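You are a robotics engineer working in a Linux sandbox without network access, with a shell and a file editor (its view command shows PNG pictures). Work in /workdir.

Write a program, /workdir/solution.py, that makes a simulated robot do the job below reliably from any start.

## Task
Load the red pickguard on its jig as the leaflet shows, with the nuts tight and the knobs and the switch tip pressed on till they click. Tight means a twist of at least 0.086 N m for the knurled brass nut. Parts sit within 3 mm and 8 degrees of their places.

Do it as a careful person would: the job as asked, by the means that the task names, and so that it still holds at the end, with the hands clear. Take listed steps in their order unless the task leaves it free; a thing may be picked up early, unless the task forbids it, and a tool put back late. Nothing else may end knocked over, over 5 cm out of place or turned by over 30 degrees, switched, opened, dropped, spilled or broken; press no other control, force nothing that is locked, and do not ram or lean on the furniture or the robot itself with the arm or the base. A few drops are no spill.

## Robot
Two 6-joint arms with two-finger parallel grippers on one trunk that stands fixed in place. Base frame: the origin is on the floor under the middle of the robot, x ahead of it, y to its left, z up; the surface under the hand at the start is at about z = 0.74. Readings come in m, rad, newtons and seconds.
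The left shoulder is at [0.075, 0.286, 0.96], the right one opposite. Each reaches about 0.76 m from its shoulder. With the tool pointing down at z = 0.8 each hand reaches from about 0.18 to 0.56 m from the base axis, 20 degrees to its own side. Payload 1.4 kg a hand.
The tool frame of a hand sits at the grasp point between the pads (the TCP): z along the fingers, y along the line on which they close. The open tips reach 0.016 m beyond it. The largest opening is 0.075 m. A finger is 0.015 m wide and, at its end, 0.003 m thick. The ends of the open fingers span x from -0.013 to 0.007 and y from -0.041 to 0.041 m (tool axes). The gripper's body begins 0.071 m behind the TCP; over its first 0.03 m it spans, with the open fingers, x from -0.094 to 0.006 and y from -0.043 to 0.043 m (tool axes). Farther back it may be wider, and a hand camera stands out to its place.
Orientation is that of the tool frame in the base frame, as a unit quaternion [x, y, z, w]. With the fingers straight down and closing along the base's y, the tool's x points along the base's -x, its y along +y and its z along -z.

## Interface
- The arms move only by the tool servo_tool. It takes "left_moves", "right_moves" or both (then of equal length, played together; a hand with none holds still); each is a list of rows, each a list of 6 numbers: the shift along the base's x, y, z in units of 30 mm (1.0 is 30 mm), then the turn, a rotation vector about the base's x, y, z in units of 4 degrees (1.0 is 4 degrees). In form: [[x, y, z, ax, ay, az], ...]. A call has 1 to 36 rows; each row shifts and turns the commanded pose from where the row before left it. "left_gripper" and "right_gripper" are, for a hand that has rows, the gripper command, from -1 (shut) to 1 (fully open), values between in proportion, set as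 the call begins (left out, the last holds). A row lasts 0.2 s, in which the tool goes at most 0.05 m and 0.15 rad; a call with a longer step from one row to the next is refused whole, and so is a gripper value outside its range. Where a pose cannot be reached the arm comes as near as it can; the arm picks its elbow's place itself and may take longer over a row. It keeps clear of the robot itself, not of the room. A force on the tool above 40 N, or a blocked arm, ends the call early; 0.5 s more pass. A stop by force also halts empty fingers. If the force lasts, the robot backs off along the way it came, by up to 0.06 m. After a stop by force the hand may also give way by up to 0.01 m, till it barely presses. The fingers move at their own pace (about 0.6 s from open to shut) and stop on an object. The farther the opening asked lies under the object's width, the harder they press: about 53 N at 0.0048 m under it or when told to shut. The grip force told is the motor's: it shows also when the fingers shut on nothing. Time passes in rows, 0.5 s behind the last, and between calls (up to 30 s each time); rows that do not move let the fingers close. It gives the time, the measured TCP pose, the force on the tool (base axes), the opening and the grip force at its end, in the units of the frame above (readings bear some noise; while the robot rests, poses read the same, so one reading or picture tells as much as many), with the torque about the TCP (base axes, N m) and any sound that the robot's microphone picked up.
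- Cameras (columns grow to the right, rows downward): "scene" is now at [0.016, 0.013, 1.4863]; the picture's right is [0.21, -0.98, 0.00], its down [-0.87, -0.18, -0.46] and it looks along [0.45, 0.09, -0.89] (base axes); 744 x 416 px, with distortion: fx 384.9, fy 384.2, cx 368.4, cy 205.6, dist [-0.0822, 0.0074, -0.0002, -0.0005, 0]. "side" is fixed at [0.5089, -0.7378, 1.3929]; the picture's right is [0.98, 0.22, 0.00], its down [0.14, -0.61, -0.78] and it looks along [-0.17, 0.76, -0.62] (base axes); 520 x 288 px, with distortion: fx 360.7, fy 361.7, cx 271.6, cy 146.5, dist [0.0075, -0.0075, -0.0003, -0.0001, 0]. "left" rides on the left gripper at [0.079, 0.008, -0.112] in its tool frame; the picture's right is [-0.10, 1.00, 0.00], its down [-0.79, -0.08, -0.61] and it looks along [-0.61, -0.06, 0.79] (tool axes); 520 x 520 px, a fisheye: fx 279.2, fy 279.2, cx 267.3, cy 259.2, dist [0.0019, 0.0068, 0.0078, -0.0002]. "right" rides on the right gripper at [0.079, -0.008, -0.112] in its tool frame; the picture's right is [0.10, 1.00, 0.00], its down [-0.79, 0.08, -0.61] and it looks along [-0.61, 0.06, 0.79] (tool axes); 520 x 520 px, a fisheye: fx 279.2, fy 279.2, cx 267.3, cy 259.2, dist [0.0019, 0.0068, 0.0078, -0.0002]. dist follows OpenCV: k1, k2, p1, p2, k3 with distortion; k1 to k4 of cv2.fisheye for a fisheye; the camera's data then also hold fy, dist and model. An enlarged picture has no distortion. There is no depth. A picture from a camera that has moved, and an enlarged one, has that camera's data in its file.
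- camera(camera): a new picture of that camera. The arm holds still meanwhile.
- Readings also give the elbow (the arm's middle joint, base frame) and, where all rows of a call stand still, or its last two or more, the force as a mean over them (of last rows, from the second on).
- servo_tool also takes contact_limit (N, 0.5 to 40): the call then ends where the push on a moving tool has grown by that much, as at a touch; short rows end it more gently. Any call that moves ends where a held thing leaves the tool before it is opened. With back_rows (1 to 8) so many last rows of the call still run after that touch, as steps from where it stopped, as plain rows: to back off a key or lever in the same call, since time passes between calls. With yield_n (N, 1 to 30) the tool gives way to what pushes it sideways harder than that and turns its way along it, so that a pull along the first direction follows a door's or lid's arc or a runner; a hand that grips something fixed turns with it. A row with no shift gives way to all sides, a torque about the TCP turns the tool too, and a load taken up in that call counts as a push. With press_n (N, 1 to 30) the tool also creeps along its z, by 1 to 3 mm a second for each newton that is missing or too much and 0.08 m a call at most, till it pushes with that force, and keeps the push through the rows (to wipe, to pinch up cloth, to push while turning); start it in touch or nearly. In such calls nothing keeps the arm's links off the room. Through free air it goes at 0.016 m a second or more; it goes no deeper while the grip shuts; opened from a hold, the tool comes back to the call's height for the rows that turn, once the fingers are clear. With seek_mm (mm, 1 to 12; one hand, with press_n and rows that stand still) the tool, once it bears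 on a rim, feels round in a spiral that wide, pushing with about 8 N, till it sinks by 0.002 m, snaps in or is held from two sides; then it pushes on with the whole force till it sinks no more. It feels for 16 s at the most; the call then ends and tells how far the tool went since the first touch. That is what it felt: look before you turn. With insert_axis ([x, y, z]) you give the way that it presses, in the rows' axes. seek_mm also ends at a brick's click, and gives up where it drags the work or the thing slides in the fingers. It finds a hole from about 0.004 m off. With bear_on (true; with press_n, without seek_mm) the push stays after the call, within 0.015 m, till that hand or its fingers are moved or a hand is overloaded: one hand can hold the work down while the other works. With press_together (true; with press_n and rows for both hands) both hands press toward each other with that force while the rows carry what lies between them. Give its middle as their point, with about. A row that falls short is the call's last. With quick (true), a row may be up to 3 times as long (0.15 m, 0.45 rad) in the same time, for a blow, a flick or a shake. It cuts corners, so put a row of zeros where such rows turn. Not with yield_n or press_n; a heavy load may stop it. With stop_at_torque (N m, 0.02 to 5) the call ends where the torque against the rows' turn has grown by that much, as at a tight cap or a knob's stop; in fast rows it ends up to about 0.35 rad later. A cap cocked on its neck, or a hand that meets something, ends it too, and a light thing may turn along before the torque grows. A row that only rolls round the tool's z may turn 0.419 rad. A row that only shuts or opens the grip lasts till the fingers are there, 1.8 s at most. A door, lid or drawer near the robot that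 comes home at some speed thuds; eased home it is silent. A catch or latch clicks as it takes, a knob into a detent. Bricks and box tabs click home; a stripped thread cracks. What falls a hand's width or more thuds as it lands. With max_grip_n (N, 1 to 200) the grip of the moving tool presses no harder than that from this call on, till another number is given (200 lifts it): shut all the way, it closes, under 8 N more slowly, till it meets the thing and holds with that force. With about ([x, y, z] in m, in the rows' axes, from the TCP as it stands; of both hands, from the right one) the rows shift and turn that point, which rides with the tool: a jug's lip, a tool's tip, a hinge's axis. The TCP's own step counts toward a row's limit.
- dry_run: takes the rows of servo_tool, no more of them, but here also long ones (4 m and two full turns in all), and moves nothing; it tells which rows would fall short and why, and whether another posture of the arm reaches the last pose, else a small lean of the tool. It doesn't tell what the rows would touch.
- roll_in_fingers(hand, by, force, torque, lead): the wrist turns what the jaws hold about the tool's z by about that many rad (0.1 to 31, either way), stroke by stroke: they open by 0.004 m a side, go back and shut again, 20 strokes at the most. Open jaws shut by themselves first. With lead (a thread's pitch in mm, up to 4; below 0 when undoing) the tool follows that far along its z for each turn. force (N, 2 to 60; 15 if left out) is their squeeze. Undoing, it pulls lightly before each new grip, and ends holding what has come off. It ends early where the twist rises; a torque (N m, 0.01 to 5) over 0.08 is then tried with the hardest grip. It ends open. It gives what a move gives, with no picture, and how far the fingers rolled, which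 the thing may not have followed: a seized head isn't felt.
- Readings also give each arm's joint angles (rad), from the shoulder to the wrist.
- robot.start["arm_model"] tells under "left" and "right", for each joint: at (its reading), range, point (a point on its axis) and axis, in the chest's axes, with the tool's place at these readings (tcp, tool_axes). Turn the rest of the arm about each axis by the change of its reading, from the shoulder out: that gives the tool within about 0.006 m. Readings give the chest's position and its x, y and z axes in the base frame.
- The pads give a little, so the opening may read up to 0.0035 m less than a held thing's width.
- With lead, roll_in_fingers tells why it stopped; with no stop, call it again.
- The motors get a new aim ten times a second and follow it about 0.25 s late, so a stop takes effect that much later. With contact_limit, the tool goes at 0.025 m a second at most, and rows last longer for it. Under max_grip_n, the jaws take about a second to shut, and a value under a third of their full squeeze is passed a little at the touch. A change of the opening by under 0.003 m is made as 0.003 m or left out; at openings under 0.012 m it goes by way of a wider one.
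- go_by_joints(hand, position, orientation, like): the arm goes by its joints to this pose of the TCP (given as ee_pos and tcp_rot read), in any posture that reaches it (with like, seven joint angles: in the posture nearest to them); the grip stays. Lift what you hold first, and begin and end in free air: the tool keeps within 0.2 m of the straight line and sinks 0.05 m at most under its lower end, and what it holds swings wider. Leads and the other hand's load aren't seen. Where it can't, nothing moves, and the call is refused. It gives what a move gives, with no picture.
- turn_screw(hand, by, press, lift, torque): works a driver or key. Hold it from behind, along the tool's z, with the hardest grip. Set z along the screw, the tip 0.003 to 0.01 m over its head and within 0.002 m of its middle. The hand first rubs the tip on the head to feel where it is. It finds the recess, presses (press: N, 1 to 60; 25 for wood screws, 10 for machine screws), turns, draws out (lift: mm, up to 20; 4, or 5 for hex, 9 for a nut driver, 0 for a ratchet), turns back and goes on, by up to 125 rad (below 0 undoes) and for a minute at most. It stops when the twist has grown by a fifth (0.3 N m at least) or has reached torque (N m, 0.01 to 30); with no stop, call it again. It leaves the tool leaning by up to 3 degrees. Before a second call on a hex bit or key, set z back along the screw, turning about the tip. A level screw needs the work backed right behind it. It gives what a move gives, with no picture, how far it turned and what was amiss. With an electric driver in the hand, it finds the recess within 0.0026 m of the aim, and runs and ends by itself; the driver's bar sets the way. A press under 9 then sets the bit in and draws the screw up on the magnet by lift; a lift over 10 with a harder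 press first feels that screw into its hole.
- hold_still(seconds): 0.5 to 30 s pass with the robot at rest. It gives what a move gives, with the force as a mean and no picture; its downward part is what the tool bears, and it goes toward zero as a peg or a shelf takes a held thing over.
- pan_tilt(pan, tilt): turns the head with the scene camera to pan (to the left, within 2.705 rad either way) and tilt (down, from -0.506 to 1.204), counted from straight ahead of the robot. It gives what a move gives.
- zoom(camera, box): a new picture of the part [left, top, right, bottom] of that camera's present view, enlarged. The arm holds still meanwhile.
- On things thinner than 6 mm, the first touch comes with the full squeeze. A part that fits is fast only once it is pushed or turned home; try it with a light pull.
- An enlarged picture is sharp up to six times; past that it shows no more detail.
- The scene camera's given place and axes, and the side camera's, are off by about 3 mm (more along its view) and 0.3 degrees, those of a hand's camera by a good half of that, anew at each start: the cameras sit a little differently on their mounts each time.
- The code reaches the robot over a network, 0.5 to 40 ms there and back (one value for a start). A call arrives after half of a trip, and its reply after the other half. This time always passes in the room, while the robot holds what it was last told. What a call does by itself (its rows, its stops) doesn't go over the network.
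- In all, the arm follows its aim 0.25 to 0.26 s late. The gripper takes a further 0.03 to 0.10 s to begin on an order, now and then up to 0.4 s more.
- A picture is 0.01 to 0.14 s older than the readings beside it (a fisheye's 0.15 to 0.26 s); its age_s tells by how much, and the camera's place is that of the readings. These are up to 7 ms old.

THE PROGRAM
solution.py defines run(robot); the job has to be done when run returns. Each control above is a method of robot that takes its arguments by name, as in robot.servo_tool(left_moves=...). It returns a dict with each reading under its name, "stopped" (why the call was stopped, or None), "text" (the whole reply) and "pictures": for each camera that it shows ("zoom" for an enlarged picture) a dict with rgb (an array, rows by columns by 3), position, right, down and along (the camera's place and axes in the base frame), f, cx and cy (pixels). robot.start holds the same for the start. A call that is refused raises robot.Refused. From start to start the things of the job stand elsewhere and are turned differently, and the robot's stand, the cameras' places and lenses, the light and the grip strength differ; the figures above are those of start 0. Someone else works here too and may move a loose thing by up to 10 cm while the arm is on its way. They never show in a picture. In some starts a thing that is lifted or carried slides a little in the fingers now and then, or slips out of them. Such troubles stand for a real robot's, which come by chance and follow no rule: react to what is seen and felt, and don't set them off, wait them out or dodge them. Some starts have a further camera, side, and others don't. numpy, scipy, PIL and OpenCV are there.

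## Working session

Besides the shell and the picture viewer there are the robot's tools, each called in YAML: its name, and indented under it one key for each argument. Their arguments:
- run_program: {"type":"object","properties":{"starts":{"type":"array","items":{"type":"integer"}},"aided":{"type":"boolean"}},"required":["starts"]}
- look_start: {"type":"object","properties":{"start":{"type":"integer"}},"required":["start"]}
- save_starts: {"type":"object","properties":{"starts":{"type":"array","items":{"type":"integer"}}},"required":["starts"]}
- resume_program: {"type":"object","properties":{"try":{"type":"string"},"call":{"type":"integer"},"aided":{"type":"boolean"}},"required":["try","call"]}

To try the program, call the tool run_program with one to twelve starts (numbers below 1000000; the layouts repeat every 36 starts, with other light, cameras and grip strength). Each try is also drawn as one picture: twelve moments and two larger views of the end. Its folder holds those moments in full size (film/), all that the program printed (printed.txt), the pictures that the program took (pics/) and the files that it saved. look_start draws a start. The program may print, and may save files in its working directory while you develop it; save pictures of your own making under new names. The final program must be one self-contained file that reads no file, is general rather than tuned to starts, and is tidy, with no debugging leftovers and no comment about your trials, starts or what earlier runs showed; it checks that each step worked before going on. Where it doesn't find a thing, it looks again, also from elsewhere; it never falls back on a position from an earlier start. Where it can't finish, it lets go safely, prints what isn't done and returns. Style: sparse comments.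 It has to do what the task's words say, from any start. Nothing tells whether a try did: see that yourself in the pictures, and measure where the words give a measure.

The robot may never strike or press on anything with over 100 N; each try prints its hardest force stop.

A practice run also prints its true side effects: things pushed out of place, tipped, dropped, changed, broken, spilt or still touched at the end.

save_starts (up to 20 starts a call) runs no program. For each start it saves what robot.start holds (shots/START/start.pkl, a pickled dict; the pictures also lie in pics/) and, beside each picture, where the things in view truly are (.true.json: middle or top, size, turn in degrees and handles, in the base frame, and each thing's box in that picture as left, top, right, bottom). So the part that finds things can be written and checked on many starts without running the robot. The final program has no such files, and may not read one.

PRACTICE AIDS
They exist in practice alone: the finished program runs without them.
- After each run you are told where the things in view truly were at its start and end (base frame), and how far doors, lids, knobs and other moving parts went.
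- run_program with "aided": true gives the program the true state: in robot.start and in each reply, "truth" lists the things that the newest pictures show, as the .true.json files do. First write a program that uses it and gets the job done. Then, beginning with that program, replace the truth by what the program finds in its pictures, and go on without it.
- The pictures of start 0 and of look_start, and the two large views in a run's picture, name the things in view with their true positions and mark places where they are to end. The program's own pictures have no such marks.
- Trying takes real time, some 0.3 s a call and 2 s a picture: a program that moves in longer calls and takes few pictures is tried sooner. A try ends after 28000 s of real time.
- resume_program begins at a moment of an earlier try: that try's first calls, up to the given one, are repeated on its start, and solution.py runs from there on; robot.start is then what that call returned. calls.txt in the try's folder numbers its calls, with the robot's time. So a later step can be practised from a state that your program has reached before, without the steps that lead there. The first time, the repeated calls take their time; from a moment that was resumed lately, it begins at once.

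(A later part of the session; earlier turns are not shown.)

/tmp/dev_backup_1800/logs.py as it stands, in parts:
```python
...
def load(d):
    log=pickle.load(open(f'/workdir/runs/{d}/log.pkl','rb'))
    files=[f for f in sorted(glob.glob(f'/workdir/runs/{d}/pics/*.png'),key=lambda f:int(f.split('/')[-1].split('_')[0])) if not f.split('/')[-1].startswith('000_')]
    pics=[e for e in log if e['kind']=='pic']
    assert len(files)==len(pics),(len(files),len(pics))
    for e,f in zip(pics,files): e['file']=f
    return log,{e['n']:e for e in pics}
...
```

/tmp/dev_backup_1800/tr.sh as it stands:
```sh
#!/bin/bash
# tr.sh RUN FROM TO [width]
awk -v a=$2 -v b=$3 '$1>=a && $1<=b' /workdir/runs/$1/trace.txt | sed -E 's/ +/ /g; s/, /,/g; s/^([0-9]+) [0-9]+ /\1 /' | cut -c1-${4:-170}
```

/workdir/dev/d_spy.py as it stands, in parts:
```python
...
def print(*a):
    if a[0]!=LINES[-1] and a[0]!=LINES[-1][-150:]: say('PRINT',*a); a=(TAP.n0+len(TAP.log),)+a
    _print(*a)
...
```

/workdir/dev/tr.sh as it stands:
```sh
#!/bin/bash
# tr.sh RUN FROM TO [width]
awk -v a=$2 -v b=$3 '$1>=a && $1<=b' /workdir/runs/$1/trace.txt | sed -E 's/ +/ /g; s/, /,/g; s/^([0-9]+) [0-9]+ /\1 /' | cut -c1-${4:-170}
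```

```bash
cd /workdir/dev && cat d_log.py d_spy.py d_main.py; ./tr.sh 038_start45 116 130 260
```

```text
# ---- development harness ----
import pickle, time, traceback, functools, os
np.set_printoptions(precision=1, suppress=True, linewidth=220)
class Tap:
    def __init__(s, robot):
        s._r = robot; s.start = robot.start; s.Refused = robot.Refused; s.log = []; s.t = 0; s.truth = robot.start.get('truth'); s.n0 = 0
    def __getattr__(s, name):
        def call(**kw):
            r = getattr(s._r, name)(**kw); s.t = r.get('time', s.t); s.truth = r.get('truth') or s.truth
            d = {k: v for k, v in r.items() if k not in ('pictures', 'truth')}
            d['pictures'] = {c: {k: v for k, v in p.items() if k != 'rgb'} for c, p in r.get('pictures', {}).items()}
            s.log.append((name, kw, d))
            odd = [l for l in r.get('text', '').split('\n') if not l.startswith(('left_', 'right_', 'time', 'chest', 'head', 'left joints', 'right joints', 'stops so far'))]
            if odd and name not in ('zoom', 'camera', 'dry_run'): say('!', name, ' | '.join(odd)[:330])
            return r
        return call
TAP = None; LINES = []; MARKS = []; SAVED = {}
def say(*a):
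    LINES.append('%d %.0f ' % (TAP.n0 + len(TAP.log), TAP.t) + ' '.join(str(x) for x in a))
def mm(v): return (np.asarray(v) * 1000).round(1).tolist()
def dd(A, B): d = np.r_[B[:3, 3] - A[:3, 3], rotvec(B[:3, :3] @ A[:3, :3].T)]; return '%s %s' % (mm(d[:3]), np.degrees(d[3:]).round(1).tolist())
_fit_pose = fit_pose
def fit_pose(views, edges, start, prior, *a, **k):
    f = _fit_pose(views, edges, start, prior, *a, **k)
    import sys; who = sys._getframe(1).f_code.co_name
    if who == 'fit_thing': who = sys._getframe(2).f_code.co_name
    if who in ('<listcomp>', '<genexpr>'): who = sys._getframe(3).f_code.co_name
    if who not in QUIET:
        say('   fit', who, 'sup %.2f n %d' % (f.support, f.count), dd(prior, f.pose))
        for v in views:
            if getattr(v, 'call', None): MARKS.append((v.call, who, v.project(apply(f.pose, edges(v, f.pose)[:, :3])).astype(np.float32)))
    return f
QUIET = {'rate'}
_init = View.__init__
def _vinit(s, data):
    _init(s, data); s.call = len(TAP.log) if TAP and list(data.get('along')) != [0, 0, -1] else None
View.__init__ = _vinit
def spy(cls, name, text):
    f = getattr(cls, name)
    @functools.wraps(f)
    def g(s, *a, **k):
        n = len(TAP.log); r = f(s, *a, **k); say('  ', name, '(%d)' % (len(TAP.log) - n), text(s, r, *a, **k)); return r
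    setattr(cls, name, g)
def snapshot(job):
    st = dict(job.__dict__); st.pop('robot'); st.pop('ground', None); st['wide'] = copy(job.wide); st['wide'].rgb = None; [st['wide'].__dict__.pop(k, 0) for k in ('tones', 'maps')]
    class P(pickle.Pickler):
        def persistent_id(s, o):
            if isinstance(o, Tap): return ('tap',)
            if isinstance(o, View): return ('view', dict(o.__dict__))
            if isinstance(o, Kind): return ('kind', o.name)
            if isinstance(o, Shape): return ('shape', [k.name for k in KINDS if k.shape is o][0])
            if isinstance(o, Arm) and not s.inner: return ('arm', o.side, {k: v for k, v in o.__dict__.items() if k not in ('robot', 'reply')})
            if isinstance(o, Thing): return ('thing', id(o), o.kind.name, {k: v for k, v in o.__dict__.items() if k not in ('kind', 'shape')})
    import io; b = io.BytesIO(); p = P(b); p.inner = False; st['ground'] = cv2.imencode('.png', np.clip((job.ground - 0.7) * 1e4, 0, 60000).astype(np.uint16))[1]; p.dump(st); SAVED[TAP.n0 + len(TAP.log)] = b.getvalue()
def restore(job, blob):
    import io; seen = {}
    class U(pickle.Unpickler):
        def persistent_load(s, p):
            K = {k.name: k for k in KINDS}
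            if p[0] == 'tap': return TAP
            if p[0] == 'view': v = View.__new__(View); v.__dict__.update(p[1]); return v
            if p[0] == 'kind': return K[p[1]]
            if p[0] == 'shape': return K[p[1]].shape
            if p[0] == 'arm':
                if p[1] not in seen: a = seen[p[1]] = Arm(TAP, p[1]); a.__dict__.update(p[2])
                return seen[p[1]]
            if p[1] not in seen: t = seen[p[1]] = Thing(K[p[2]], None); t.__dict__.update(p[3])
            return seen[p[1]]
    job.__dict__.update(U(io.BytesIO(blob)).load()); job.ground = (cv2.imdecode(job.ground, -1) * 1e-4 + 0.7).astype(np.float32)
KINDS = (JIG, GUARD, LEAFLET, STAND, BAR) + PARTS + FALLEN + OVERTURNED + (NUT_UPSIDE_DOWN,)
def harness(robot, main):
    global TAP
    TAP = Tap(robot); t0 = time.time(); c0 = time.process_time()
    try: main(TAP)
    except BaseException: say('CRASH', traceback.format_exc()[-1500:]); print(LINES[-1][-150:])
    finally:
        say('real %.0f cpu %.0f' % (time.time() - t0, time.process_time() - c0)); print(LINES[-1])
        if type(robot).__name__ != 'Replay':
            open('trace.txt', 'w').write('\n'.join(LINES) + '\n')
            pickle.dump(dict(start=robot.start, first=TAP.start, n0=TAP.n0, log=TAP.log, marks=MARKS, saved=SAVED), open('log.pkl', 'wb'))
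spy(Arm,'calibrate',lambda s,r,*a:'%.2f %s'%(r,(s.model*1000).round(0).astype(int).tolist() if len(a[0])>7 else ''))
spy(Arm,'settle',lambda s,r,T,hold=np.eye(4),*a,**k:'err %s at %s'%(mm(r),dd(T,s.tool()@hold)))
spy(Arm,'move',lambda s,r,T,*a,**k:dd(T,s.tool()))
spy(Arm,'grip',lambda s,r,*a,**k:mm(s.width))
spy(Arm,'swing',lambda s,r,T,axis,angle,force=0,*a,**k:'%s %.2f twist %.2f w %s %s'%(r,angle,s.twist,mm(s.width),dd(turned(T,angle,axis),s.tool())))
spy(Arm,'steady_twist',lambda s,r:'%.3f'%r)
spy(Job,'descend',lambda s,r,arm,level,f:'f %s above %s z %s F %s %s'%(f,mm((arm.tool()@s.hold)[2,3]-level),mm((arm.tool()@s.hold)[2,3]-JIG_TOP),TAP.log[-1][2].get(arm.side+'_ft_force'),arm.heard))
_feel=Arm.feel
def feel(s,goal,hold,*a,**k):
    st=Arm.step; T=[]
    def step(s,*a): st(s,*a); T.append('%.1f,%.1f,%.1f'%tuple(((s.tool()@hold)-goal)[:3,3]*1000))
    Arm.step=step
    try: r=_feel(s,goal,hold,*a,**k)
    finally: Arm.step=st
    say('   feel',r,' '.join(T),dd(goal,s.tool()@hold).split('] ')[1]); return r
Arm.feel=feel
spy(Job,'sight',lambda s,r,arm,p,*a,**k:('part-point %s'%mm(s.load.pose[:3,3]-p)+' %.1f'%np.degrees(wrap(yaw_of(s.load.pose),PI/18)) if s.load.kind is not GUARD else 'guard '+dd(s.jig.pose,s.load.pose)) if s.load else '')
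def listing(s): return ' '.join('%s(%.0f,%.0f,%.0f|%.0f)'%(t.kind.name[:7],*t.pose[:3,3]*1000,np.degrees(yaw_of(t.pose))) for t in s.loose+list(s.fixtures.values()))+' MISSING %s'%s.missing()
spy(Job,'survey',lambda s,r:'jig %s '%mm(s.jig.pose[:3,3])+listing(s))
spy(Job,'look_round',lambda s,r,*a:listing(s))
spy(Job,'inspect',lambda s,r,t,*a:'%s %s %.0f'%(t.kind.name,mm(t.pose[:3,3]),np.degrees(yaw_of(t.pose))))
spy(Job,'slide',lambda s,r,t:'SLID')
spy(Job,'stand_up',lambda s,r,*a:'STOOD')
spy(Job,'put_aside',lambda s,r,*a:'ASIDE')
spy(Job,'resume',lambda s,r,*a:'RESUMED')
spy(Job,'check_seated',lambda s,r:'SEATED %s %s'%(s.mounted[-1].name,dd(s.mounted[-1].seat,s.mounted[-1].pose)))
_pick=Job.grasp
def pick(s,leg,thing):
    say('PICK',thing.kind.name,leg.arm.side,mm(thing.pose[:3,3]),'w',mm(leg.width),'lean %.0f'%np.degrees(np.arcsin(-leg.grasp[2,0])),'final' if leg.final else 'via %s'%mm(leg.goal[:2,3])); return _pick(s,leg,thing)
Job.grasp=pick
_do=Job.do
def do(s,step):
    snapshot(s); say('STEP',len(s.mounted),step.kind.name)
    try: return _do(s,step)
    except Exception as e: say('FAILED',repr(e)); raise
Job.do=do
_print=print
def print(*a):
    if a[0]!=LINES[-1] and a[0]!=LINES[-1][-150:]: say('PRINT',*a); a=(TAP.n0+len(TAP.log),)+a
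    _print(*a)
_bear=Arm.bear
def bear(s,path,forces,point,*a):
    import sys; r=_bear(s,path,forces,point,*a)
    if sys._getframe(1).f_code.co_name=='slide': say('   bear',r,'%.1f'%np.max(forces),mm(apply(s.tool(),point)),TAP.log[-1][2].get(s.side+'_ft_force'))
    return r
Arm.bear=bear
_run=run
def run(robot): harness(robot,_run)
117 settle (8) err 0.1 at [0.1,0.1,0.5] [-0.2,-0.3,-0.1]
118 feel True -0.2,-0.3,-2.4 [-0.2,-0.3,-0.1]
119 descend (1) f 1.5 above -1.0 z -10.0 F [1.5,0.4,3.6] 
120 fit fit_mounted sup 0.78 n 354 [-0.5,-0.1,-2.3] [-0.1,0.1,-0.0]
120 fit see_held sup 0.77 n 96 [0.1,-0.1,-0.1] [0.0,-0.0,-0.1]
120 sight (1) part-point [-0.2,-0.5,-7.8] -0.2
122 grip (1) 16.4
123 FAILED Failed('the right arm was stopped')
123 PRINT Trouble: the right arm was stopped
126 grip (1) 16.5
127 PRINT Trouble: the right arm was stopped
130 grip (1) 16.4
```

```bash
cd /workdir/dev && cat jt.py; python jt.py 038_start83 left 93 107; python jt.py 038_start45 right 117 131; python - <<'E'
import pickle
for r,a,b in(('038_start83',96,104),('038_start45',120,128)):
    L=pickle.load(open('/workdir/runs/%s/log.pkl'%r,'rb'))['log']
    for i in range(a,b):
        n,kw,d=L[i]; s='left' if r.endswith('83') else 'right'
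        import numpy as np
        print(i+1,n,{k:(np.round(np.sum(v,0),2).tolist(),len(v)) if 'moves' in k else v for k,v in kw.items() if k not in('orientation',)},d.get('stopped'),d.get(s+'_ee_pos'),d.get(s+'_ft_force'),d.get(s+'_width'))
E
```

```text
# jt.py RUN side FROM TO : joint aims and readings, call by call (mrad)
from fake import *
m=load_solution()
def joints_log(run,side):
    R=Replay(run); a=m.Arm(R,side); aim=a.aim.copy(); out={}
    for i,(name,kw,r) in enumerate(R.d['log']):
        if name=='go_by_joints' and kw['hand']==side: aim=m.pose(kw['position'],m.Rotation.from_quat(kw['orientation']).as_matrix())
        rows=kw.get(side+'_moves')
        if rows:
            for row in rows:
                aim=m.pose(aim[:3,3]+np.array(row[:3])*0.03,m.rot(np.array(row[3:])*np.radians(4))@aim[:3,:3])
        if side+'_ee_pos' in r:
            a.read(r); out[i+1]=(name,len(rows or []),m.ik(side,aim),a.q.copy(),r[side+'_ft_force'],r[side+'_moment'],r[side+'_width'])
    return out
if __name__=='__main__':
    L=joints_log(sys.argv[1],sys.argv[2]); a,b=int(sys.argv[3]),int(sys.argv[4]); q0=L[min(k for k in L if k>=a)][3]; print(q0.round(2))
    for k in L:
        if a<=k<=b: n,rows,aim,q,F,M,w=L[k]; print(k,rows,'aim',((aim-q0)*1e3).round(0).astype(int)[:6],'q',((q-q0)*1e3).round(0).astype(int),'gap',((aim-q)*1e3).round(0).astype(int),F)
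[-0.4  0.9  1.2  0.9 -0.  -1.2]
93 1 aim [  1  20 -11   6   3   0] q [0 0 0 0 0 0] gap [  1  20 -11   6   3   0] [0.1, -0.7, -0.8]
94 1 aim [  1  24 -11   2   3   0] q [0 3 0 0 0 0] gap [  1  21 -11   3   2   0] [-1.7, -0.3, 0.2]
95 6 aim [  2  38  19 -26  -5  -1] q [  0  10  16 -26  -5  -1] gap [ 2 28  3  0  0  0] [-0.6, -0.3, 3.5]
97 1 aim [  1  10  15 -29  -5  -2] q [  0   8  15 -26  -5  -2] gap [ 1  2  0 -3  0  0] [-1.0, -0.8, 1.1]
98 1 aim [  1  10  15 -29  -5  -2] q [  1   7  16 -28  -5  -1] gap [ 0  3 -1  0  0 -1] [0.8, 1.0, 0.5]
99 7 aim [  2 -49 -31  56  -4  -2] q [  1   1  15 -17  -4   0] gap [  1 -51 -47  73   0  -2] [-1.7, 0.7, -13.6]
100 0 aim [  1   1  14 -19  -3  -1] q [  3   7  14 -26  -5  -2] gap [-1 -6  0  8  2  1] [0.7, -0.6, 1.4]
101 1 aim [  3   7  13 -28  -5  -3] q [  2   7  16 -27  -5  -2] gap [ 1  0 -3 -1  1 -1] [-0.2, -0.2, 0.3]
102 1 aim [  3   7  13 -28  -5  -3] q [  1   7  16 -27  -5   0] gap [ 2  0 -3 -1  1 -3] [-1.6, -0.3, 0.2]
103 7 aim [  2 -52 -34  59  -4  -2] q [  0   1  14 -16  -4   0] gap [  2 -53 -48  75   1  -2] [-2.2, 0.4, -14.1]
104 0 aim [  0   0  12 -17  -4  -1] q [  2   7  14 -23  -5  -2] gap [-1 -7 -2  6  1  0] [0.2, 1.3, -2.0]
105 1 aim [  2   6  12 -24  -5  -3] q [  1   7  14 -25  -4   0] gap [ 1 -1 -3  1  0 -3] [1.3, -0.1, -1.7]
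106 1 aim [  2   6  12 -24  -5  -3] q [  1   7  14 -25  -4   0] gap [ 1 -1 -3  1  0 -3] [-0.3, -0.9, -2.0]
107 7 aim [  2 -53 -36  62  -4  -2] q [  2   3  10 -12  -7  -1] gap [  0 -56 -46  74   3  -1] [-3.9, 1.7, -15.1]
[0.5 1.1 1.  0.6 0.6 1. ]
117 1 aim [  1  10 -13   2   5  -1] q [0 0 0 0 0 0] gap [  1  10 -13   2   5  -1] [1.3, -0.4, -0.9]
118 1 aim [  1  16 -13   2   5  -1] q [ 0  2  7 -9 -2  0] gap [  0  14 -20  11   6  -1] [1.3, -0.1, -0.5]
119 6 aim [  0  36  23 -19  -9  -2] q [ -1   7  28 -37   2   1] gap [  1  29  -5  18 -11  -3] [1.5, 0.4, 3.6]
121 1 aim [ -1   4  22 -37   3  -1] q [ -3   4  28 -37   2   0] gap [ 2  0 -6  0  0 -1] [1.4, 0.7, -0.6]
122 1 aim [ -1   4  22 -37   3  -1] q [ -2   5  27 -37   1   1] gap [ 1 -1 -5  0  1 -1] [0.5, 0.6, -0.8]
123 7 aim [ -2 -54 -24  49   2   0] q [  0  -2  25 -25 -12   2] gap [ -2 -51 -49  75  15  -2] [2.9, 3.3, -10.3]
124 0 aim [  0  -6  19 -24 -12   1] q [  0   3  23 -30 -14   2] gap [-1 -9 -4  6  2 -1] [3.8, 1.0, -1.9]
125 1 aim [  1   0  17 -29 -13   0] q [  2   4  24 -31 -14   2] gap [-1 -4 -7  2  1 -1] [0.4, 0.3, -2.6]
126 1 aim [  1   0  17 -29 -13   0] q [  2   4  24 -30 -14   2] gap [-1 -4 -7  1  1 -1] [-1.9, -0.2, -2.2]
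127 7 aim [ -2 -56 -30  58 -12   2] q [  3  -1  18 -16 -26   3] gap [ -5 -54 -48  74  14  -2] [4.3, 4.4, -11.9]
128 0 aim [  3  -6  11 -15 -25   2] q [  4   5  16 -23 -26   1] gap [ -1 -10  -5   8   1   0] [3.9, 1.7, -1.0]
129 1 aim [  5   1  10 -21 -26   0] q [  5   5  18 -23 -27   2] gap [-1 -4 -8  2  1 -2] [-1.7, 0.2, -1.2]
130 1 aim [  5   1  10 -21 -26   0] q [  5   5  18 -23 -26   1] gap [-1 -4 -8  2  1 -1] [-0.5, 0.7, -0.7]
131 7 aim [  1 -55 -39  67 -24   2] q [  8  -2  13  -7 -44   4] gap [ -7 -53 -52  74  19  -1] [3.9, 4.1, -14.3]
97 servo_tool {'left_moves': ([0.22, -0.1, 0.44, -0.17, -0.46, -0.03], 1)} None [0.504, 0.1637, 0.7848] [-1.0, -0.8, 1.1] 0.0128
98 servo_tool {'left_moves': ([0.0, 0.0, 0.0, 0.0, 0.0, 0.0], 1), 'left_gripper': -0.3653333333333333} None [0.5045, 0.1638, 0.785] [0.8, 1.0, 0.5] 0.0162
99 servo_tool {'left_moves': ([0.13, -0.02, 1.25, -0.1, -0.29, 0.01], 7)} None [0.5033, 0.1646, 0.7877] [-1.7, 0.7, -13.6] 0.0162
100 go_by_joints {'hand': 'left', 'position': [0.5042412869148111, 0.16456533657619035, 0.7882024276184575]} None [0.505, 0.1647, 0.7853] [0.7, -0.6, 1.4] 0.0162
101 servo_tool {'left_moves': ([0.06, 0.0, -0.08, -0.04, -0.05, -0.0], 1)} None [0.5046, 0.1644, 0.7851] [-0.2, -0.2, 0.3] 0.0162
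102 servo_tool {'left_moves': ([0.0, 0.0, 0.0, 0.0, 0.0, 0.0], 1), 'left_gripper': -0.2746666666666667} None [0.5045, 0.1642, 0.7852] [-1.6, -0.3, 0.2] 0.0165
103 servo_tool {'left_moves': ([0.09, -0.05, 1.24, -0.09, -0.25, -0.0], 7)} None [0.5032, 0.1641, 0.788] [-2.2, 0.4, -14.1] 0.0165
104 go_by_joints {'hand': 'left', 'position': [0.5043433841162948, 0.16400068526434372, 0.7889159111069829]} None [0.5042, 0.1644, 0.7855] [0.2, 1.3, -2.0] 0.0165
121 servo_tool {'right_moves': ([0.25, 0.18, 0.68, 0.47, -0.58, 0.08], 1)} None [0.545, 0.0266, 0.7957] [1.4, 0.7, -0.6] 0.0125
122 servo_tool {'right_moves': ([0.0, 0.0, 0.0, 0.0, 0.0, 0.0], 1), 'right_gripper': -0.3733333333333333} None [0.545, 0.0272, 0.7956] [0.5, 0.6, -0.8] 0.0164
123 servo_tool {'right_moves': ([0.08, 0.02, 1.35, 0.12, -0.24, -0.0], 7)} None [0.5454, 0.0258, 0.7987] [2.9, 3.3, -10.3] 0.0164
124 go_by_joints {'hand': 'right', 'position': [0.5469415260509334, 0.026917101068514956, 0.8024750422970017]} None [0.5459, 0.0264, 0.7964] [3.8, 1.0, -1.9] 0.0164
125 servo_tool {'right_moves': ([0.02, 0.02, -0.08, -0.01, -0.02, -0.0], 1)} None [0.5451, 0.027, 0.7958] [0.4, 0.3, -2.6] 0.0164
126 servo_tool {'right_moves': ([0.0, 0.0, 0.0, 0.0, 0.0, 0.0], 1), 'right_gripper': -0.2693333333333333} None [0.5451, 0.0268, 0.7957] [-1.9, -0.2, -2.2] 0.0165
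127 servo_tool {'right_moves': ([0.08, -0.01, 1.32, 0.12, -0.21, -0.02], 7)} None [0.5456, 0.0258, 0.7989] [4.3, 4.4, -11.9] 0.0164
128 go_by_joints {'hand': 'right', 'position': [0.5472271269049188, 0.02694082693088666, 0.8032108531701061]} None [0.5458, 0.0267, 0.7964] [3.9, 1.7, -1.0] 0.0164
```

```bash
cd /workdir/dev && cat p4_things.py; ./tr.sh 038_start83 72 92 200;  ./tr.sh 038_start45 98 116 200
```

```text
TABLE, JIG_TOP = 0.74, 0.77
POLES = (np.arange(6) - 2.5) * 10.4
COIL_SPOTS = [(82, 34, 90), (22, 34, 90), (-38, 34, 80)]
POT_SPOTS = [(-38, -39, -90), (-83, -49, -90), (-118, -75, -90)]
SWITCH_SPOT = (14, -58, 40)
PEGS = [(116, 78), (120, -46), (-30, -84), (-70, 88)]
GUARD_FACE = np.array([
    [136.8, 87.7], [80.5, 99.3], [-85.7, 99.3], [-85.7, 75.8], [-64, 75.8], [-64, -7.2], [-108.8, -7.2],
    [-138.2, -38.6], [-138.2, -100.5], [24.5, -100.5], [74.6, -62.4], [136.8, -62.4], [136.8, -30.2],
    [119.4, 4.8], [107.1, 4.8], [107.1, 63.9], [136.8, 63.9]])


def jig_shape():
    marks = [mark(box(296, 220), 0, 1, 6.0), mark(rectangle(-127, -113, 11.3, 86.6), 0, 0, 5.0)]
    marks += [mark(placed(tapered(42.5, 11, 27.1, 4.3), *spot), 0, -1, 3.0) for spot in COIL_SPOTS]
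    for spot in POT_SPOTS:
        marks += [mark(placed(ring(12.9, 12)[2:11], *spot), 0, -1, 3.0, closed=False),
                  mark(placed(rectangle(10, 19, -9.5, 9.5), *spot), 0, -1, 3.0, closed=False)]
    marks += [mark(placed(box(40.9, 13), *SWITCH_SPOT), 0, -1, 3.0)] + [mark(ring(7, 16, peg), 5) for peg in PEGS]
    return Shape([], marks, bulk=[prism(box(296, 220), -30, 0)] + [prism(ring(7, 12, peg), 0, 5) for peg in PEGS])


def guard_shape():
    marks = [mark(GUARD_FACE, 2.3, -1, 4.0), mark(placed(box(30, 4.4), *SWITCH_SPOT), 2.3)]
    marks += [mark(placed(stadium(71.8, 19.6, 6), *spot), 2.3, 0, 3.0) for spot in COIL_SPOTS]
    marks += [mark(ring(5.1, 12, spot[:2]), 2.3) for spot in POT_SPOTS]
    pieces = [[0, 1, 2, 3, 16], [4, 5, 14, 15], [5, 6, 7, 8, 9, 10], [5, 10, 11, 12, 13]]
    return Shape([], marks, bulk=[prism(GUARD_FACE[piece], 0, 2.3) for piece in pieces])


def leaflet_shape():
    face = np.array([[0, -211, 0], [153, -211, 261], [153, 211, 261], [0, 211, 0]], float)
    normal = unit(np.array([-261, 0, 153.0]))
    rim = [row for a, b in zip(face, np.roll(face, -1, 0)) for row in line_samples(a, b, 8.0, 1, normal, normal, 1)]
    depths = (0, 4, 10, 18, 28, 40, 60, 90, 120, 153)
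    slices = [[[x, y, z] for x in pair for y in (-211, 211) for z in (-1, x * 261 / 153)] for pair in zip(depths, depths[1:])]
    return Shape([], [np.array(rim)], bulk=slices + [prism(rectangle(153, 200, -211, 211), 0, 261)])


def lying(kind, tilt, period, grips):
    R = rot(np.radians(tilt))
    corners = kind.shape.corners @ R.T
    rest = pose(-np.r_[(corners.min(0) + corners.max(0))[:2] / 2, corners[:, 2].min()], R)
    return Kind("lying " + kind.name, kind.shape.moved(rest), period, kind.colour, grips, kind, rest)


def hollow(outline):
    return mark(outline, 0, -1, face=(0, 0, -1))


def along(*places):
    return [(x, 0) for x in places]


def across(*places):
    return [(0, y) for y in places]


# A grip: directions of closing in degrees, width, height of the fingertips, and places on the part, in mm.
# From a cost of 1 on it only serves to fetch a part that can't be taken otherwise.
Grip = namedtuple("Grip", "directions width tips places cost", defaults=(along(0), 0.0))
# A kind's colour is in tones against the jig's wood.
# A part that lies is a kind of its own, which a quarter turn makes the upright one.
Kind = namedtuple("Kind", "name shape period colour grips upright rest", defaults=(None, (), None, None))
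ROUND, ACROSS, LENGTHWISE = tuple(range(0, 360, 15)), (90, 270), (0, 180)
ASKEW = (60, 75, 105, 120, 240, 255, 285, 300)
MIDDLE, ENDS = along(0, -10, 10), along(0, -10, 10, -18, 18, -25, 25)

JIG = Kind("jig", jig_shape(), 2 * PI)
LEAFLET = Kind("leaflet", leaflet_shape(), 2 * PI)
STAND = Kind("stand", Shape([prism(box(196, 118), -22, -0.5)], step=50), 2 * PI)
BAR = Kind("bar", Shape([prism(box(152, 28), 0, 14)], creases=False, step=4.0), PI)
SLAB = Shape([prism(rectangle(-200, 163, -435, 435), 798, 863)], step=500)
GUARD = Kind("pickguard", guard_shape(), 2 * PI, None, [Grip(ACROSS, 25.5, -3, ((-76.5, 87.5),))])
COIL = Kind("coil", Shape(
    [prism(tapered(42, 10.5, 27, 4.2), 0, 2.5), prism(stadium(64.8, 13.2), 2.5, 16.6), prism(stadium(65.3, 13.6), 16.6, 18)],
    [mark(ring(2.65, 10, (x, 0)), 18.7, 1) for x in POLES], creases=False),
    PI, (-1.1, -0.16, 0.07), [Grip(ACROSS, 14, 10, MIDDLE), Grip(LENGTHWISE, 65.6, 10, cost=0.3),
                              Grip(ACROSS, 14, 13.5, ENDS, 1.0), Grip(LENGTHWISE, 65.6, 13.5, cost=1.2),
                              Grip(ASKEW, 21, 13, ENDS, 2.0)])
COVER = Kind("cover", Shape(
    [loft((stadium(70.7, 18.6), 0), (stadium(70.7, 18.6), 17), (stadium(68.7, 16.6), 18.05))],
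    [mark(ring(2.57, 10, (x, 0)), 18.05, -1) for x in POLES] + [hollow(stadium(66.4, 14.3))]),
    PI, (-0.02, -0.16, 0.02), [Grip(ACROSS, 18.4, 8, MIDDLE), Grip(LENGTHWISE, 70.4, 8, cost=0.7),
                               Grip(ACROSS, 18.4, 12.5, ENDS, 1.0), Grip(LENGTHWISE, 70.4, 12.5, cost=1.5),
                               Grip(ASKEW, 26, 12, ENDS, 2.0)])
POT = Kind("pot", Shape(
    [lathe((11.8, 0), (11.8, 10.6)), lathe((11.7, 10.6), (11.7, 13.5)), prism(rectangle(6, 18.2, -9.1, 9.1), 8.3, 10.6),
     lathe((4.7, 13.5), (4.7, 21.6), n=16), lathe((2.9, 21.6), (2.9, 34.9), (2.2, 36), n=12)]),
    2 * PI, (-0.5, -0.14, 0.06), [Grip(ROUND[12:], 9.5, 15.3), Grip(ROUND[:12], 9.5, 15.3, cost=0.5), Grip(ROUND, 5.8, 25, cost=1.0)])
SWITCH = Kind("switch", Shape(
    [prism(box(39.7, 11.9), 4, 19.5), prism(box(39.7, 11.9), 19.5, 28.9), prism(box(49.9, 12), 28.9, 29.7),
     prism(box(6.7, 2), 29.7, 36.8), lathe((1.4, 36.8), (1.4, 45.1), (0.5, 45.7), n=10)], bulk=[prism(box(38, 10), 0, 4)]),
    PI, (-0.5, -0.29, 0.01), [Grip(ACROSS, 12, 24, MIDDLE), Grip(LENGTHWISE, 50, 25, cost=0.5),
                             Grip(ASKEW, 19, 24, along(0, -14, 14), 2.0)])
NUT = Kind("nut", Shape([lathe((7.5, 0), (7.5, 4.4), (7.0, 5))], [mark(ring(4.9, 16), 5), mark(ring(7.0, 28), 5)]),
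           0, (-0.58, -0.17, 0.03), [Grip(ROUND, 15, 0.6)])
KNOB = Kind("knob", Shape([lathe((9.5, 0), (9.5, 15.5), (8.25, 17.3), (4, 18.7))],
                          [mark(ring(9.5, 28), 15.5), mark(ring(8.25, 28), 17.3), hollow(ring(3.2, 14))]),
            0, (-0.23, -0.36, 0.05), [Grip(ROUND, 19, 4), Grip(ROUND, 19, 11, cost=1.0)])
TIP = Kind("switch tip", Shape([lathe((5.3, 0), (5.9, 0.7), (5.9, 13.9), (4.8, 15.7), (2.3, 16.9), n=20)],
                                 [hollow(ring(1.7, 10)), hollow(ring(2.5, 10))], step=1.5, creases=False),
           0, (0.06, -0.16, 0.02), [Grip(ROUND, 11.8, 3)])
LYING_TIP = lying(TIP, (0, 90, 0), 2 * PI, [Grip(ACROSS, 11.8, 1, along(0, 2, 4, 6)), Grip(LENGTHWISE, 16.9, 1, cost=1.0),
                                              Grip(ROUND, 18.5, 1, cost=2.0)])
LYING_COIL = lying(COIL, (102, 0, 0), 2 * PI, [Grip(LENGTHWISE, 65.6, 3, across(-2, -4)), Grip(ACROSS, 19, 6, MIDDLE, 0.3)])
LYING_COVER = lying(COVER, (90, 0, 0), 2 * PI, [Grip(LENGTHWISE, 70.4, 3, across(0, -3)), Grip(ACROSS, 18, 8, MIDDLE, 0.3)])
LYING_KNOB = lying(KNOB, (0, 90, 0), 2 * PI, [Grip(ACROSS, 19, 3, along(0, 2, 4)), Grip(LENGTHWISE, 18.7, 4, cost=1.0)])
NUT_ON_EDGE = lying(NUT, (0, 90, 0), PI, [Grip(ACROSS, 15, 0.6, along(0, 4.4, 5))])
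NUT_UPSIDE_DOWN = lying(NUT_ON_EDGE, (0, 90, 0), 0, [Grip(ACROSS, 15, 0.6, along(0, 1)), Grip(ROUND, 15, 0.6, cost=0.3)])._replace(shape=NUT.shape)
PARTS = (COIL, COVER, SWITCH, POT, KNOB, NUT, LYING_TIP, TIP)
FALLEN = (LYING_COIL, LYING_COVER, LYING_KNOB, NUT_ON_EDGE,
          lying(SWITCH, (90, 0, 0), 2 * PI, [Grip(LENGTHWISE, 39.7, 1, across(10, 13))]),
          lying(POT, (88.9, 14.1, 0), 2 * PI, [Grip((9, 189), 9.5, 8, [(-1.7, -1.2)])]),
          lying(POT, (-88.9, 14.1, 0), 2 * PI, [Grip((171, 351), 9.5, 8, [(-1.7, 1.2)])])._replace(name="pot on its other side"))
OVERTURNED = (lying(LYING_COIL, (78, 0, 0), PI, [Grip(LENGTHWISE, 65.6, 3), Grip(ACROSS, 21, 12, MIDDLE, 0.3)]),
              lying(LYING_COVER, (90, 0, 0), PI, [Grip(LENGTHWISE, 70.4, 3), Grip(ACROSS, 18.4, 8, MIDDLE, 0.3)]),
              lying(LYING_KNOB, (0, 90, 0), 0, [Grip(ACROSS, 19, 5), Grip(ROUND, 19, 5, cost=0.3)]),
              lying(LYING_TIP, (0, 90, 0), 0, [Grip(ACROSS, 11.8, 5), Grip(ROUND, 11.8, 5, cost=0.3)]))
SHINY = (POT.name, SWITCH.name, NUT.name, KNOB.name)
TOPS = {"jig": 0.0, "pickguard": 0.0023, "bar": 0.014}


def part_name(kind):
    return part_name(kind.upright) if kind.upright else kind.name


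class Thing:
    def __init__(self, kind, T):
        self.name, self.seat, self.unsure = part_name(kind), None, bool(kind.upright)
        self.become(kind, T)

    def become(self, kind, T):
        self.kind, self.shape, self.pose = kind, kind.shape, T

    def centre(self):
        return apply(self.pose, self.shape.centre)

    def near(self, things, distance):
        return any(norm(thing.centre() - self.centre()) < distance for thing in things)


FINGER_SIDE = np.array([[7, 16], [-3, 16], [-55, -36], [-94, -48], [-94, -71], [7, -71]], float)


def finger_thickness(x, z):
    return np.interp(16 - z, [0, 25, 60, 87], [3, 8, 27, 27])


def finger_solid():
    inner = [[x, 0, z] for x, z in FINGER_SIDE[[0, 1, 2, 5]]] + [[-55, 0, -71]]
    return Solid(inner + [[7, 3, 16], [-3, 3, 16], [7, 30, -45], [-55, 22, -45], [7, 30, -71]])


FINGER = finger_solid()
PALM = Solid(prism(rectangle(-96, 8, -65, 65), -220, -64))


def hand_hides(eye, pts, opening):
    """Which points, in the tool's axes, lie behind the fingers or the palm."""
    hidden = PALM.hides(eye, pts, 0.002)
    for flip in ([1, 1, 1], [1, -1, 1]):
        shift = [0, opening / 2, 0]
        hidden |= FINGER.hides(eye * flip - shift, pts * flip - shift, 0.0012)
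    return hidden


def hand_points():
    """Points on the hand in mm, and for each how far it moves with the opening."""
    rim = np.vstack([np.linspace(a, b, n, endpoint=False) for a, b, n in zip(
        FINGER_SIDE, np.roll(FINGER_SIDE, -1, 0), (3, 9, 4, 2, 4, 1))] + [[[7, z] for z in (-45, -30, -15, -5, 3, 9, 13)]])
    fingers = [[x, s * y, z, s / 2] for x, z in rim for s in (1, -1) for y in (0, finger_thickness(x, z))]
    body = [[x, y, z, 0] for x in (-94, -60, -27, 6) for y in np.array([-43, -15, 15, 43]) * (1.3 if x > -90 else 1)
            for z in (-71, -101)]
    body += [[x, y, z, 0] for z, r in ((-125, 32), (-165, 42), (-205, 45)) for x, y in ring(r, 8, (-44, 0))]
    body += [[x, y, z, 0] for x in (64, 94) for y in (-22, 0, 22) for z in (-103, -133)] + [[35, 0, -115, 0]]
    return np.array(fingers + body, float)


HAND = hand_points()
FINGERTIP = np.array([0.002, 0.0, 0.016])
75 fit match sup 0.68 n 239 [-0.4,-2.0,-0.1] [-0.1,0.2,-0.1]
75 fit match sup 0.68 n 239 [-0.7,-0.5,-0.1] [-0.1,0.2,-0.1]
76 move (1) [-1.2,2.0,-1.9] [0.3,0.2,0.1]
77 move (1) [0.1,0.0,-0.2] [-0.1,-0.1,-0.1]
77 settle (0) err 0.1 at [0.1,0.0,-0.2] [-0.1,-0.1,-0.1]
78 grip (1) 13.3
79 grip (1) 12.8
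80 move (1) [-1.0,0.6,-2.6] [0.3,0.2,-0.0]
81 fit see_held sup 0.72 n 153 [-0.1,-0.6,-0.2] [0.0,0.1,-0.0]
83 move (1) [-2.6,0.4,-3.1] [0.0,0.7,-0.1]
84 fit fit_mounted sup 0.83 n 146 [1.1,0.7,-0.1] [0.0,-0.2,0.1]
84 fit see_held sup 0.70 n 151 [0.1,-0.9,-0.1] [-0.1,-0.2,0.0]
84 sight (1) part-point [-3.8,-1.1,5.9] 0.1
86 settle (2) err 0.8 at [1.0,0.3,2.7] [0.4,-0.6,-0.2]
88 fit fit_mounted sup 0.84 n 145 [-0.5,-0.1,-0.1] [-0.0,0.0,-0.0]
88 fit see_held sup 0.70 n 152 [0.0,-0.3,-0.2] [-0.1,0.1,0.1]
88 sight (2) part-point [1.5,0.1,2.7] 0.0
92 settle (4) err 0.3 at [1.4,-0.4,2.8] [0.2,-0.4,-0.2]
98 fit see_held sup 0.73 n 180 [0.5,-0.3,0.4] [-0.3,0.4,0.3]
100 move (1) [-1.2,-1.0,-3.9] [-0.5,0.5,-0.1]
101 fit fit_mounted sup 0.81 n 369 [0.6,1.4,-0.3] [-0.0,-0.0,0.1]
101 fit see_held sup 0.74 n 181 [0.1,0.1,-0.1] [-0.1,-0.2,0.1]
101 sight (1) part-point [-1.8,-2.4,5.3] -0.2
107 settle (6) err 0.4 at [1.5,0.4,3.9] [0.1,-0.5,-0.0]
109 fit fit_mounted sup 0.80 n 354 [0.3,-0.4,0.8] [-0.0,-0.0,-0.0]
109 fit see_held sup 0.76 n 181 [-0.0,0.1,0.1] [-0.0,-0.0,-0.0]
109 sight (2) part-point [1.2,1.0,3.1] -0.1
```

```bash
cd /workdir/dev && for r in ../runs/038_*; do echo $r $(grep -h "calibrate" $r/trace.txt | grep '\[' | awk '{ $1="";$2="";print}' | sed -E 's/.*\) ([0-9.]+) \[(.*)\]/\1 \2/' | awk -F'[ ,]+' '{printf "%s: cam %s %s %s | ", $1,$14,$15,$16}'); done; for p in 78:861 84:1294 87:738 87:848 43:889 46:892; do r=${p%:*}; c=${p#*:}; echo "== $p"; ./tr.sh 038_start$r $((c-9)) $c 150 | grep -v "fit match" | tail -8; done
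```

```text
../runs/038_start39 0.78: cam 0 0 1 | 0.77: cam 0 0 1 | 0.68: cam -1 0 2 | 0.68: cam -1 0 2 |
../runs/038_start40 0.90: cam 1 0 1 | 0.90: cam 1 0 1 | 0.78: cam 0 0 2 | 0.78: cam 0 0 2 |
../runs/038_start41 0.66: cam 0 3 1 | 0.69: cam 0 3 1 | 0.90: cam 1 -1 -1 | 0.90: cam 1 -1 -1 |
../runs/038_start43 0.62: cam 0 0 2 | 0.63: cam 0 0 2 | 0.64: cam -2 -1 2 | 0.64: cam -2 -1 2 |
../runs/038_start45 0.67: cam 0 -1 1 | 0.70: cam 0 -1 1 |
../runs/038_start46 0.75: cam 0 1 1 | 0.72: cam 0 1 1 | 0.71: cam 2 1 -3 | 0.74: cam 2 1 -2 |
../runs/038_start72 0.64: cam -3 1 3 | 0.64: cam -3 1 3 | 0.65: cam 2 -2 -1 | 0.70: cam 2 -2 -2 |
../runs/038_start74 0.78: cam 0 -1 -3 | 0.82: cam 0 -1 -3 | 0.55: cam 0 0 3 | 0.62: cam 0 0 3 |
../runs/038_start78 0.70: cam -2 0 2 | 0.87: cam -2 0 2 | 0.68: cam -1 -2 -2 | 0.67: cam -1 -2 -2 |
../runs/038_start83 0.75: cam 2 0 0 | 0.74: cam 2 0 0 | 0.63: cam -1 -1 3 | 0.70: cam 0 0 4 |
../runs/038_start84 0.90: cam -1 0 1 | 0.60: cam 2 0 -1 | 0.65: cam 2 0 -1 |
../runs/038_start87 0.71: cam 0 0 3 | 0.69: cam 0 0 3 | 0.45: cam 2 0 -1 | 0.46: cam 2 0 -1 |
== 78:861
854 sight (2) 
854 fit tighten sup 0.55 n 43 [0.1,-0.4,-0.8] [0.1,0.0,-0.0]
854 fit tighten sup 0.43 n 43 [-0.0,-0.1,0.2] [0.0,0.0,0.0]
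854 fit tighten sup 0.37 n 32 [-0.0,-0.2,0.2] [0.0,-0.0,-0.0]
860 settle (6) err 7.6 at [-2.2,-7.3,9.9] [1.1,0.5,-0.8]
861 grip (1) 4.5
861 FAILED Failed('the fingers did not close on the nut')
861 PRINT Trouble: the fingers did not close on the nut
== 84:1294
1285 move (1) [-1.6,-0.7,3.9] [0.0,0.0,0.3]
1286 move (1) [-0.1,-0.2,4.1] [0.0,-0.3,0.3]
1292 settle (6) err 1.2 at [1.2,-0.3,3.0] [0.4,-0.6,0.4]
1293 grip (1) 14.6
1294 ! servo_tool stopped in row 1 (right hand): the force on the tool passed its limit at 40 N (the readings are from after the stop); the commanded 
1294 grip (1) 0.0
1294 FAILED Failed('the fingers did not close on the nut')
1294 PRINT Trouble: the fingers did not close on the nut
== 87:738
731 sight (2) 
731 fit tighten sup 0.26 n 67 [0.1,0.0,-0.0] [-0.0,0.0,-0.0]
731 fit tighten sup 0.72 n 67 [0.1,-0.1,0.3] [0.2,0.0,-0.0]
731 fit tighten sup 0.42 n 49 [0.1,0.0,0.1] [0.0,0.0,-0.0]
737 settle (6) err 1.1 at [0.8,0.8,1.8] [0.1,-0.1,0.8]
738 grip (1) 4.7
738 FAILED Failed('the fingers did not close on the nut')
738 PRINT Trouble: the fingers did not close on the nut
== 87:848
841 sight (2) 
841 fit tighten sup 0.32 n 67 [0.0,0.0,-0.1] [0.0,-0.0,-0.0]
841 fit tighten sup 0.65 n 67 [0.0,-0.1,-1.1] [0.1,-0.1,0.0]
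841 fit tighten sup 0.44 n 49 [0.0,-0.0,0.1] [-0.0,0.0,0.0]
847 settle (6) err 2.5 at [2.2,1.3,1.6] [0.9,-0.2,0.1]
848 grip (1) 4.7
848 FAILED Failed('the fingers did not close on the nut')
848 PRINT Trouble: the fingers did not close on the nut
== 43:889
881 grip (1) 26.9
882 swing (1) True 4.14 twist -0.04 w 26.6 [-6.1,8.1,-0.5] [1.1,0.6,0.4]
888 settle (6) err 9.4 at [-5.5,7.6,0.8] [-2.1,-1.9,1.9]
889 grip (1) 0.0
889 FAILED Failed('the fingers did not close on the nut')
889 PRINT Trouble: the fingers did not close on the nut
== 46:892
884 grip (1) 26.6
885 swing (1) True 4.20 twist -0.05 w 26.6 [0.3,2.0,4.4] [-0.1,-0.3,0.0]
891 settle (6) err 1.0 at [0.7,-0.6,2.4] [-0.9,-0.4,-0.0]
892 grip (1) 4.3
892 FAILED Failed('the fingers did not close on the nut')
892 PRINT Trouble: the fingers did not close on the nut
```

```bash
cd /workdir/dev && ./tr.sh 038_start43 862 882 130 | grep -v "fit "; python jt.py 038_start43 left 881 889 | cut -c1-150;  python jt.py 038_start43 right 881 889 | cut -c1-150; ./tr.sh 038_start78 840 861 130 | grep -v "fit "; python jt.py 038_start78 left 844 861 | cut -c1-150
```

```text
862 grip (1) 26.9
863 swing (1) True 4.14 twist 0.00 w 26.9 [-5.5,4.6,-1.9] [0.5,0.4,0.2]
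869 settle (6) err 1.1 at [0.1,1.1,0.5] [-1.9,-2.6,0.5]
871 sight (2) 
877 settle (6) err 1.2 at [0.6,1.1,1.3] [-2.7,-2.7,0.6]
878 grip (1) 13.6
879 swing (1) True -4.13 twist 0.01 w 13.6 [0.7,0.3,0.1] [-0.7,-0.2,-0.3]
881 grip (1) 26.9
882 swing (1) True 4.14 twist -0.04 w 26.6 [-6.1,8.1,-0.5] [1.1,0.6,0.4]
[ 1.9  0.2  1.5  1.4 -0.  -0. ]
881 0 aim [ 1 -1  1  1  1 -4] q [0 0 0 0 0 0] gap [ 1 -1  1  1  1 -4] [0.1, 0.2, 0.5]
882 0 aim [ 1 -1  1  1  1 -4] q [0 0 0 0 0 0] gap [ 1 -1  1  1  1 -4] [0.1, -0.4, 0.2]
883 0 aim [ 1 -1  1  1  1 -4] q [0 0 0 0 0 0] gap [ 1 -1  1  1  1 -4] [-0.4, 0.0, 0.2]
884 0 aim [ 1 -1  1  1  1 -4] q [0 0 0 0 0 0] gap [ 1 -1  1  1  1 -4] [0.6, 0.4, 0.1]
885 0 aim [ 1 -1  1  1  1 -4] q [0 0 0 0 0 0] gap [ 1 -1  1  1  1 -4] [-0.8, -0.4, 0.5]
886 0 aim [ 1 -1  1  1  1 -4] q [0 0 0 0 0 0] gap [ 1 -1  1  1  1 -4] [0.0, 0.7, -0.7]
887 0 aim [ 1 -1  1  1  1 -4] q [0 0 0 0 0 0] gap [ 1 -1  1  1  1 -4] [-0.6, -0.1, -1.1]
888 0 aim [ 1 -1  1  1  1 -4] q [0 0 0 0 0 0] gap [ 1 -1  1  1  1 -4] [0.1, -1.0, -0.5]
889 0 aim [ 1 -1  1  1  1 -4] q [0 0 0 0 0 0] gap [ 1 -1  1  1  1 -4] [-0.3, 0.2, -1.2]
[ 0.6  0.4  2.2  0.6 -0.  -1.9]
881 1 aim [ -5  -4 -11  10   8  10] q [0 0 0 0 0 0] gap [ -5  -4 -11  10   8  10] [-0.5, -0.2, -0.2]
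882 31 aim [ 250  -27   10   -4   23 3896] q [ 277  -12   18  -23   44 3873] gap [-28 -15  -7  18 -21  23] [-1.0, 1.0, 2.2]
883 1 aim [ 274    4    4   -3  -22 3875] q [ 296   -5   18  -27    8 3860] gap [-21   9 -14  25 -30  15] [-1.4, -0.8, 2.6]
884 1 aim [ 274   13    4   -3  -60 3875] q [ 304   -1   16  -25   -9 3860] gap [-29  14 -12  22 -51  15] [-3.8, 1.2, 7.0]
885 1 aim [ 274   20    4    0  -78 3875] q [ 309    3   12  -20  -21 3861] gap [-34  17  -8  20 -57  13] [-3.5, 2.1, 6.8]
886 1 aim [ 274   26    4    4  -91 3875] q [ 310    4   12  -20  -24 3866] gap [-35  22  -8  24 -68   9] [-4.3, 1.0, 7.3]
887 1 aim [ 274   27    4    6  -96 3875] q [ 312    7    8  -14  -28 3864] gap [-38  20  -4  20 -68  11] [-5.5, 1.2, 9.3]
888 1 aim [ 274   30    4   11 -103 3875] q [ 312    7    8  -14  -28 3864] gap [-38  23  -4  25 -75  11] [-4.6, 1.7, 9.3]
889 1 aim [ 274   30    4   11 -103 3875] q [ 314    9    6   -8  -27 3851] gap [-39  22  -2  19 -76  24] [-4.7, 2.1, 7.9]
840 swing (1) True -3.43 twist 0.03 w 13.8 [0.7,-1.5,0.2] [0.9,-0.3,0.1]
842 grip (1) 24.8
843 move (1) [0.2,-3.8,-0.6] [0.1,-0.1,0.2]
846 move (1) [-3.4,-6.3,5.5] [-0.3,0.2,-0.1]
852 settle (6) err 7.0 at [-2.4,-6.6,7.9] [0.4,0.3,-0.6]
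854 sight (2) 
860 settle (6) err 7.6 at [-2.2,-7.3,9.9] [1.1,0.5,-0.8]
861 grip (1) 4.5
861 FAILED Failed('the fingers did not close on the nut')
861 PRINT Trouble: the fingers did not close on the nut
[ 1.9  0.2  1.6  1.4  0.  -0. ]
844 0 aim [ 0  8 -9  4 -6  3] q [0 0 0 0 0 0] gap [ 0  8 -9  4 -6  3] [-0.6, -0.1, -0.6]
845 0 aim [ 0  8 -9  4 -6  3] q [0 0 0 0 0 0] gap [ 0  8 -9  3 -6  3] [-0.7, -0.6, -0.6]
846 0 aim [ 0  8 -9  4 -6  3] q [0 0 0 0 0 0] gap [ 0  8 -9  3 -6  3] [-0.4, -0.4, 0.5]
847 0 aim [ 0  8 -9  4 -6  3] q [0 0 0 0 0 0] gap [ 0  8 -9  3 -6  3] [0.7, -0.1, 0.9]
848 0 aim [ 0  8 -9  4 -6  3] q [0 0 0 0 0 0] gap [ 0  8 -9  3 -6  3] [-0.3, -1.1, -0.1]
849 0 aim [ 0  8 -9  4 -6  3] q [0 0 0 0 0 0] gap [ 0  8 -9  4 -6  3] [0.8, -0.3, -0.9]
850 0 aim [ 0  8 -9  4 -6  3] q [0 0 0 0 0 0] gap [ 0  8 -9  3 -6  3] [0.6, 1.4, 0.0]
851 0 aim [ 0  8 -9  4 -6  3] q [0 0 0 0 0 0] gap [ 0  8 -9  3 -6  3] [0.2, 0.2, -0.1]
852 0 aim [ 0  8 -9  4 -6  3] q [0 0 0 0 0 0] gap [ 0  8 -9  3 -6  3] [-0.4, 0.3, 0.2]
853 0 aim [ 0  8 -9  4 -6  3] q [0 0 0 0 0 0] gap [ 0  8 -9  3 -6  3] [-0.4, 0.4, -0.5]
855 0 aim [ 0  8 -9  4 -6  3] q [0 0 0 0 0 0] gap [ 0  8 -9  3 -6  3] [0.1, -0.8, 0.1]
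856 0 aim [ 0  8 -9  4 -6  3] q [0 0 0 0 0 0] gap [ 0  8 -9  3 -6  3] [0.5, 0.3, 0.0]
857 0 aim [ 0  8 -9  4 -6  3] q [0 0 0 0 0 0] gap [ 0  8 -9  3 -6  3] [0.7, 0.0, 1.2]
858 0 aim [ 0  8 -9  4 -6  3] q [0 0 0 0 0 0] gap [ 0  8 -9  3 -6  3] [1.1, -0.7, -0.4]
859 0 aim [ 0  8 -9  4 -6  3] q [0 0 0 0 0 0] gap [ 0  8 -9  3 -6  3] [0.2, 0.3, 0.2]
860 0 aim [ 0  8 -9  4 -6  3] q [0 0 0 0 0 0] gap [ 0  8 -9  3 -6  3] [0.0, 0.4, 0.1]
861 0 aim [ 0  8 -9  4 -6  3] q [0 0 0 0 0 0] gap [ 0  8 -9  3 -6  3] [-0.7, -0.2, -0.7]
```

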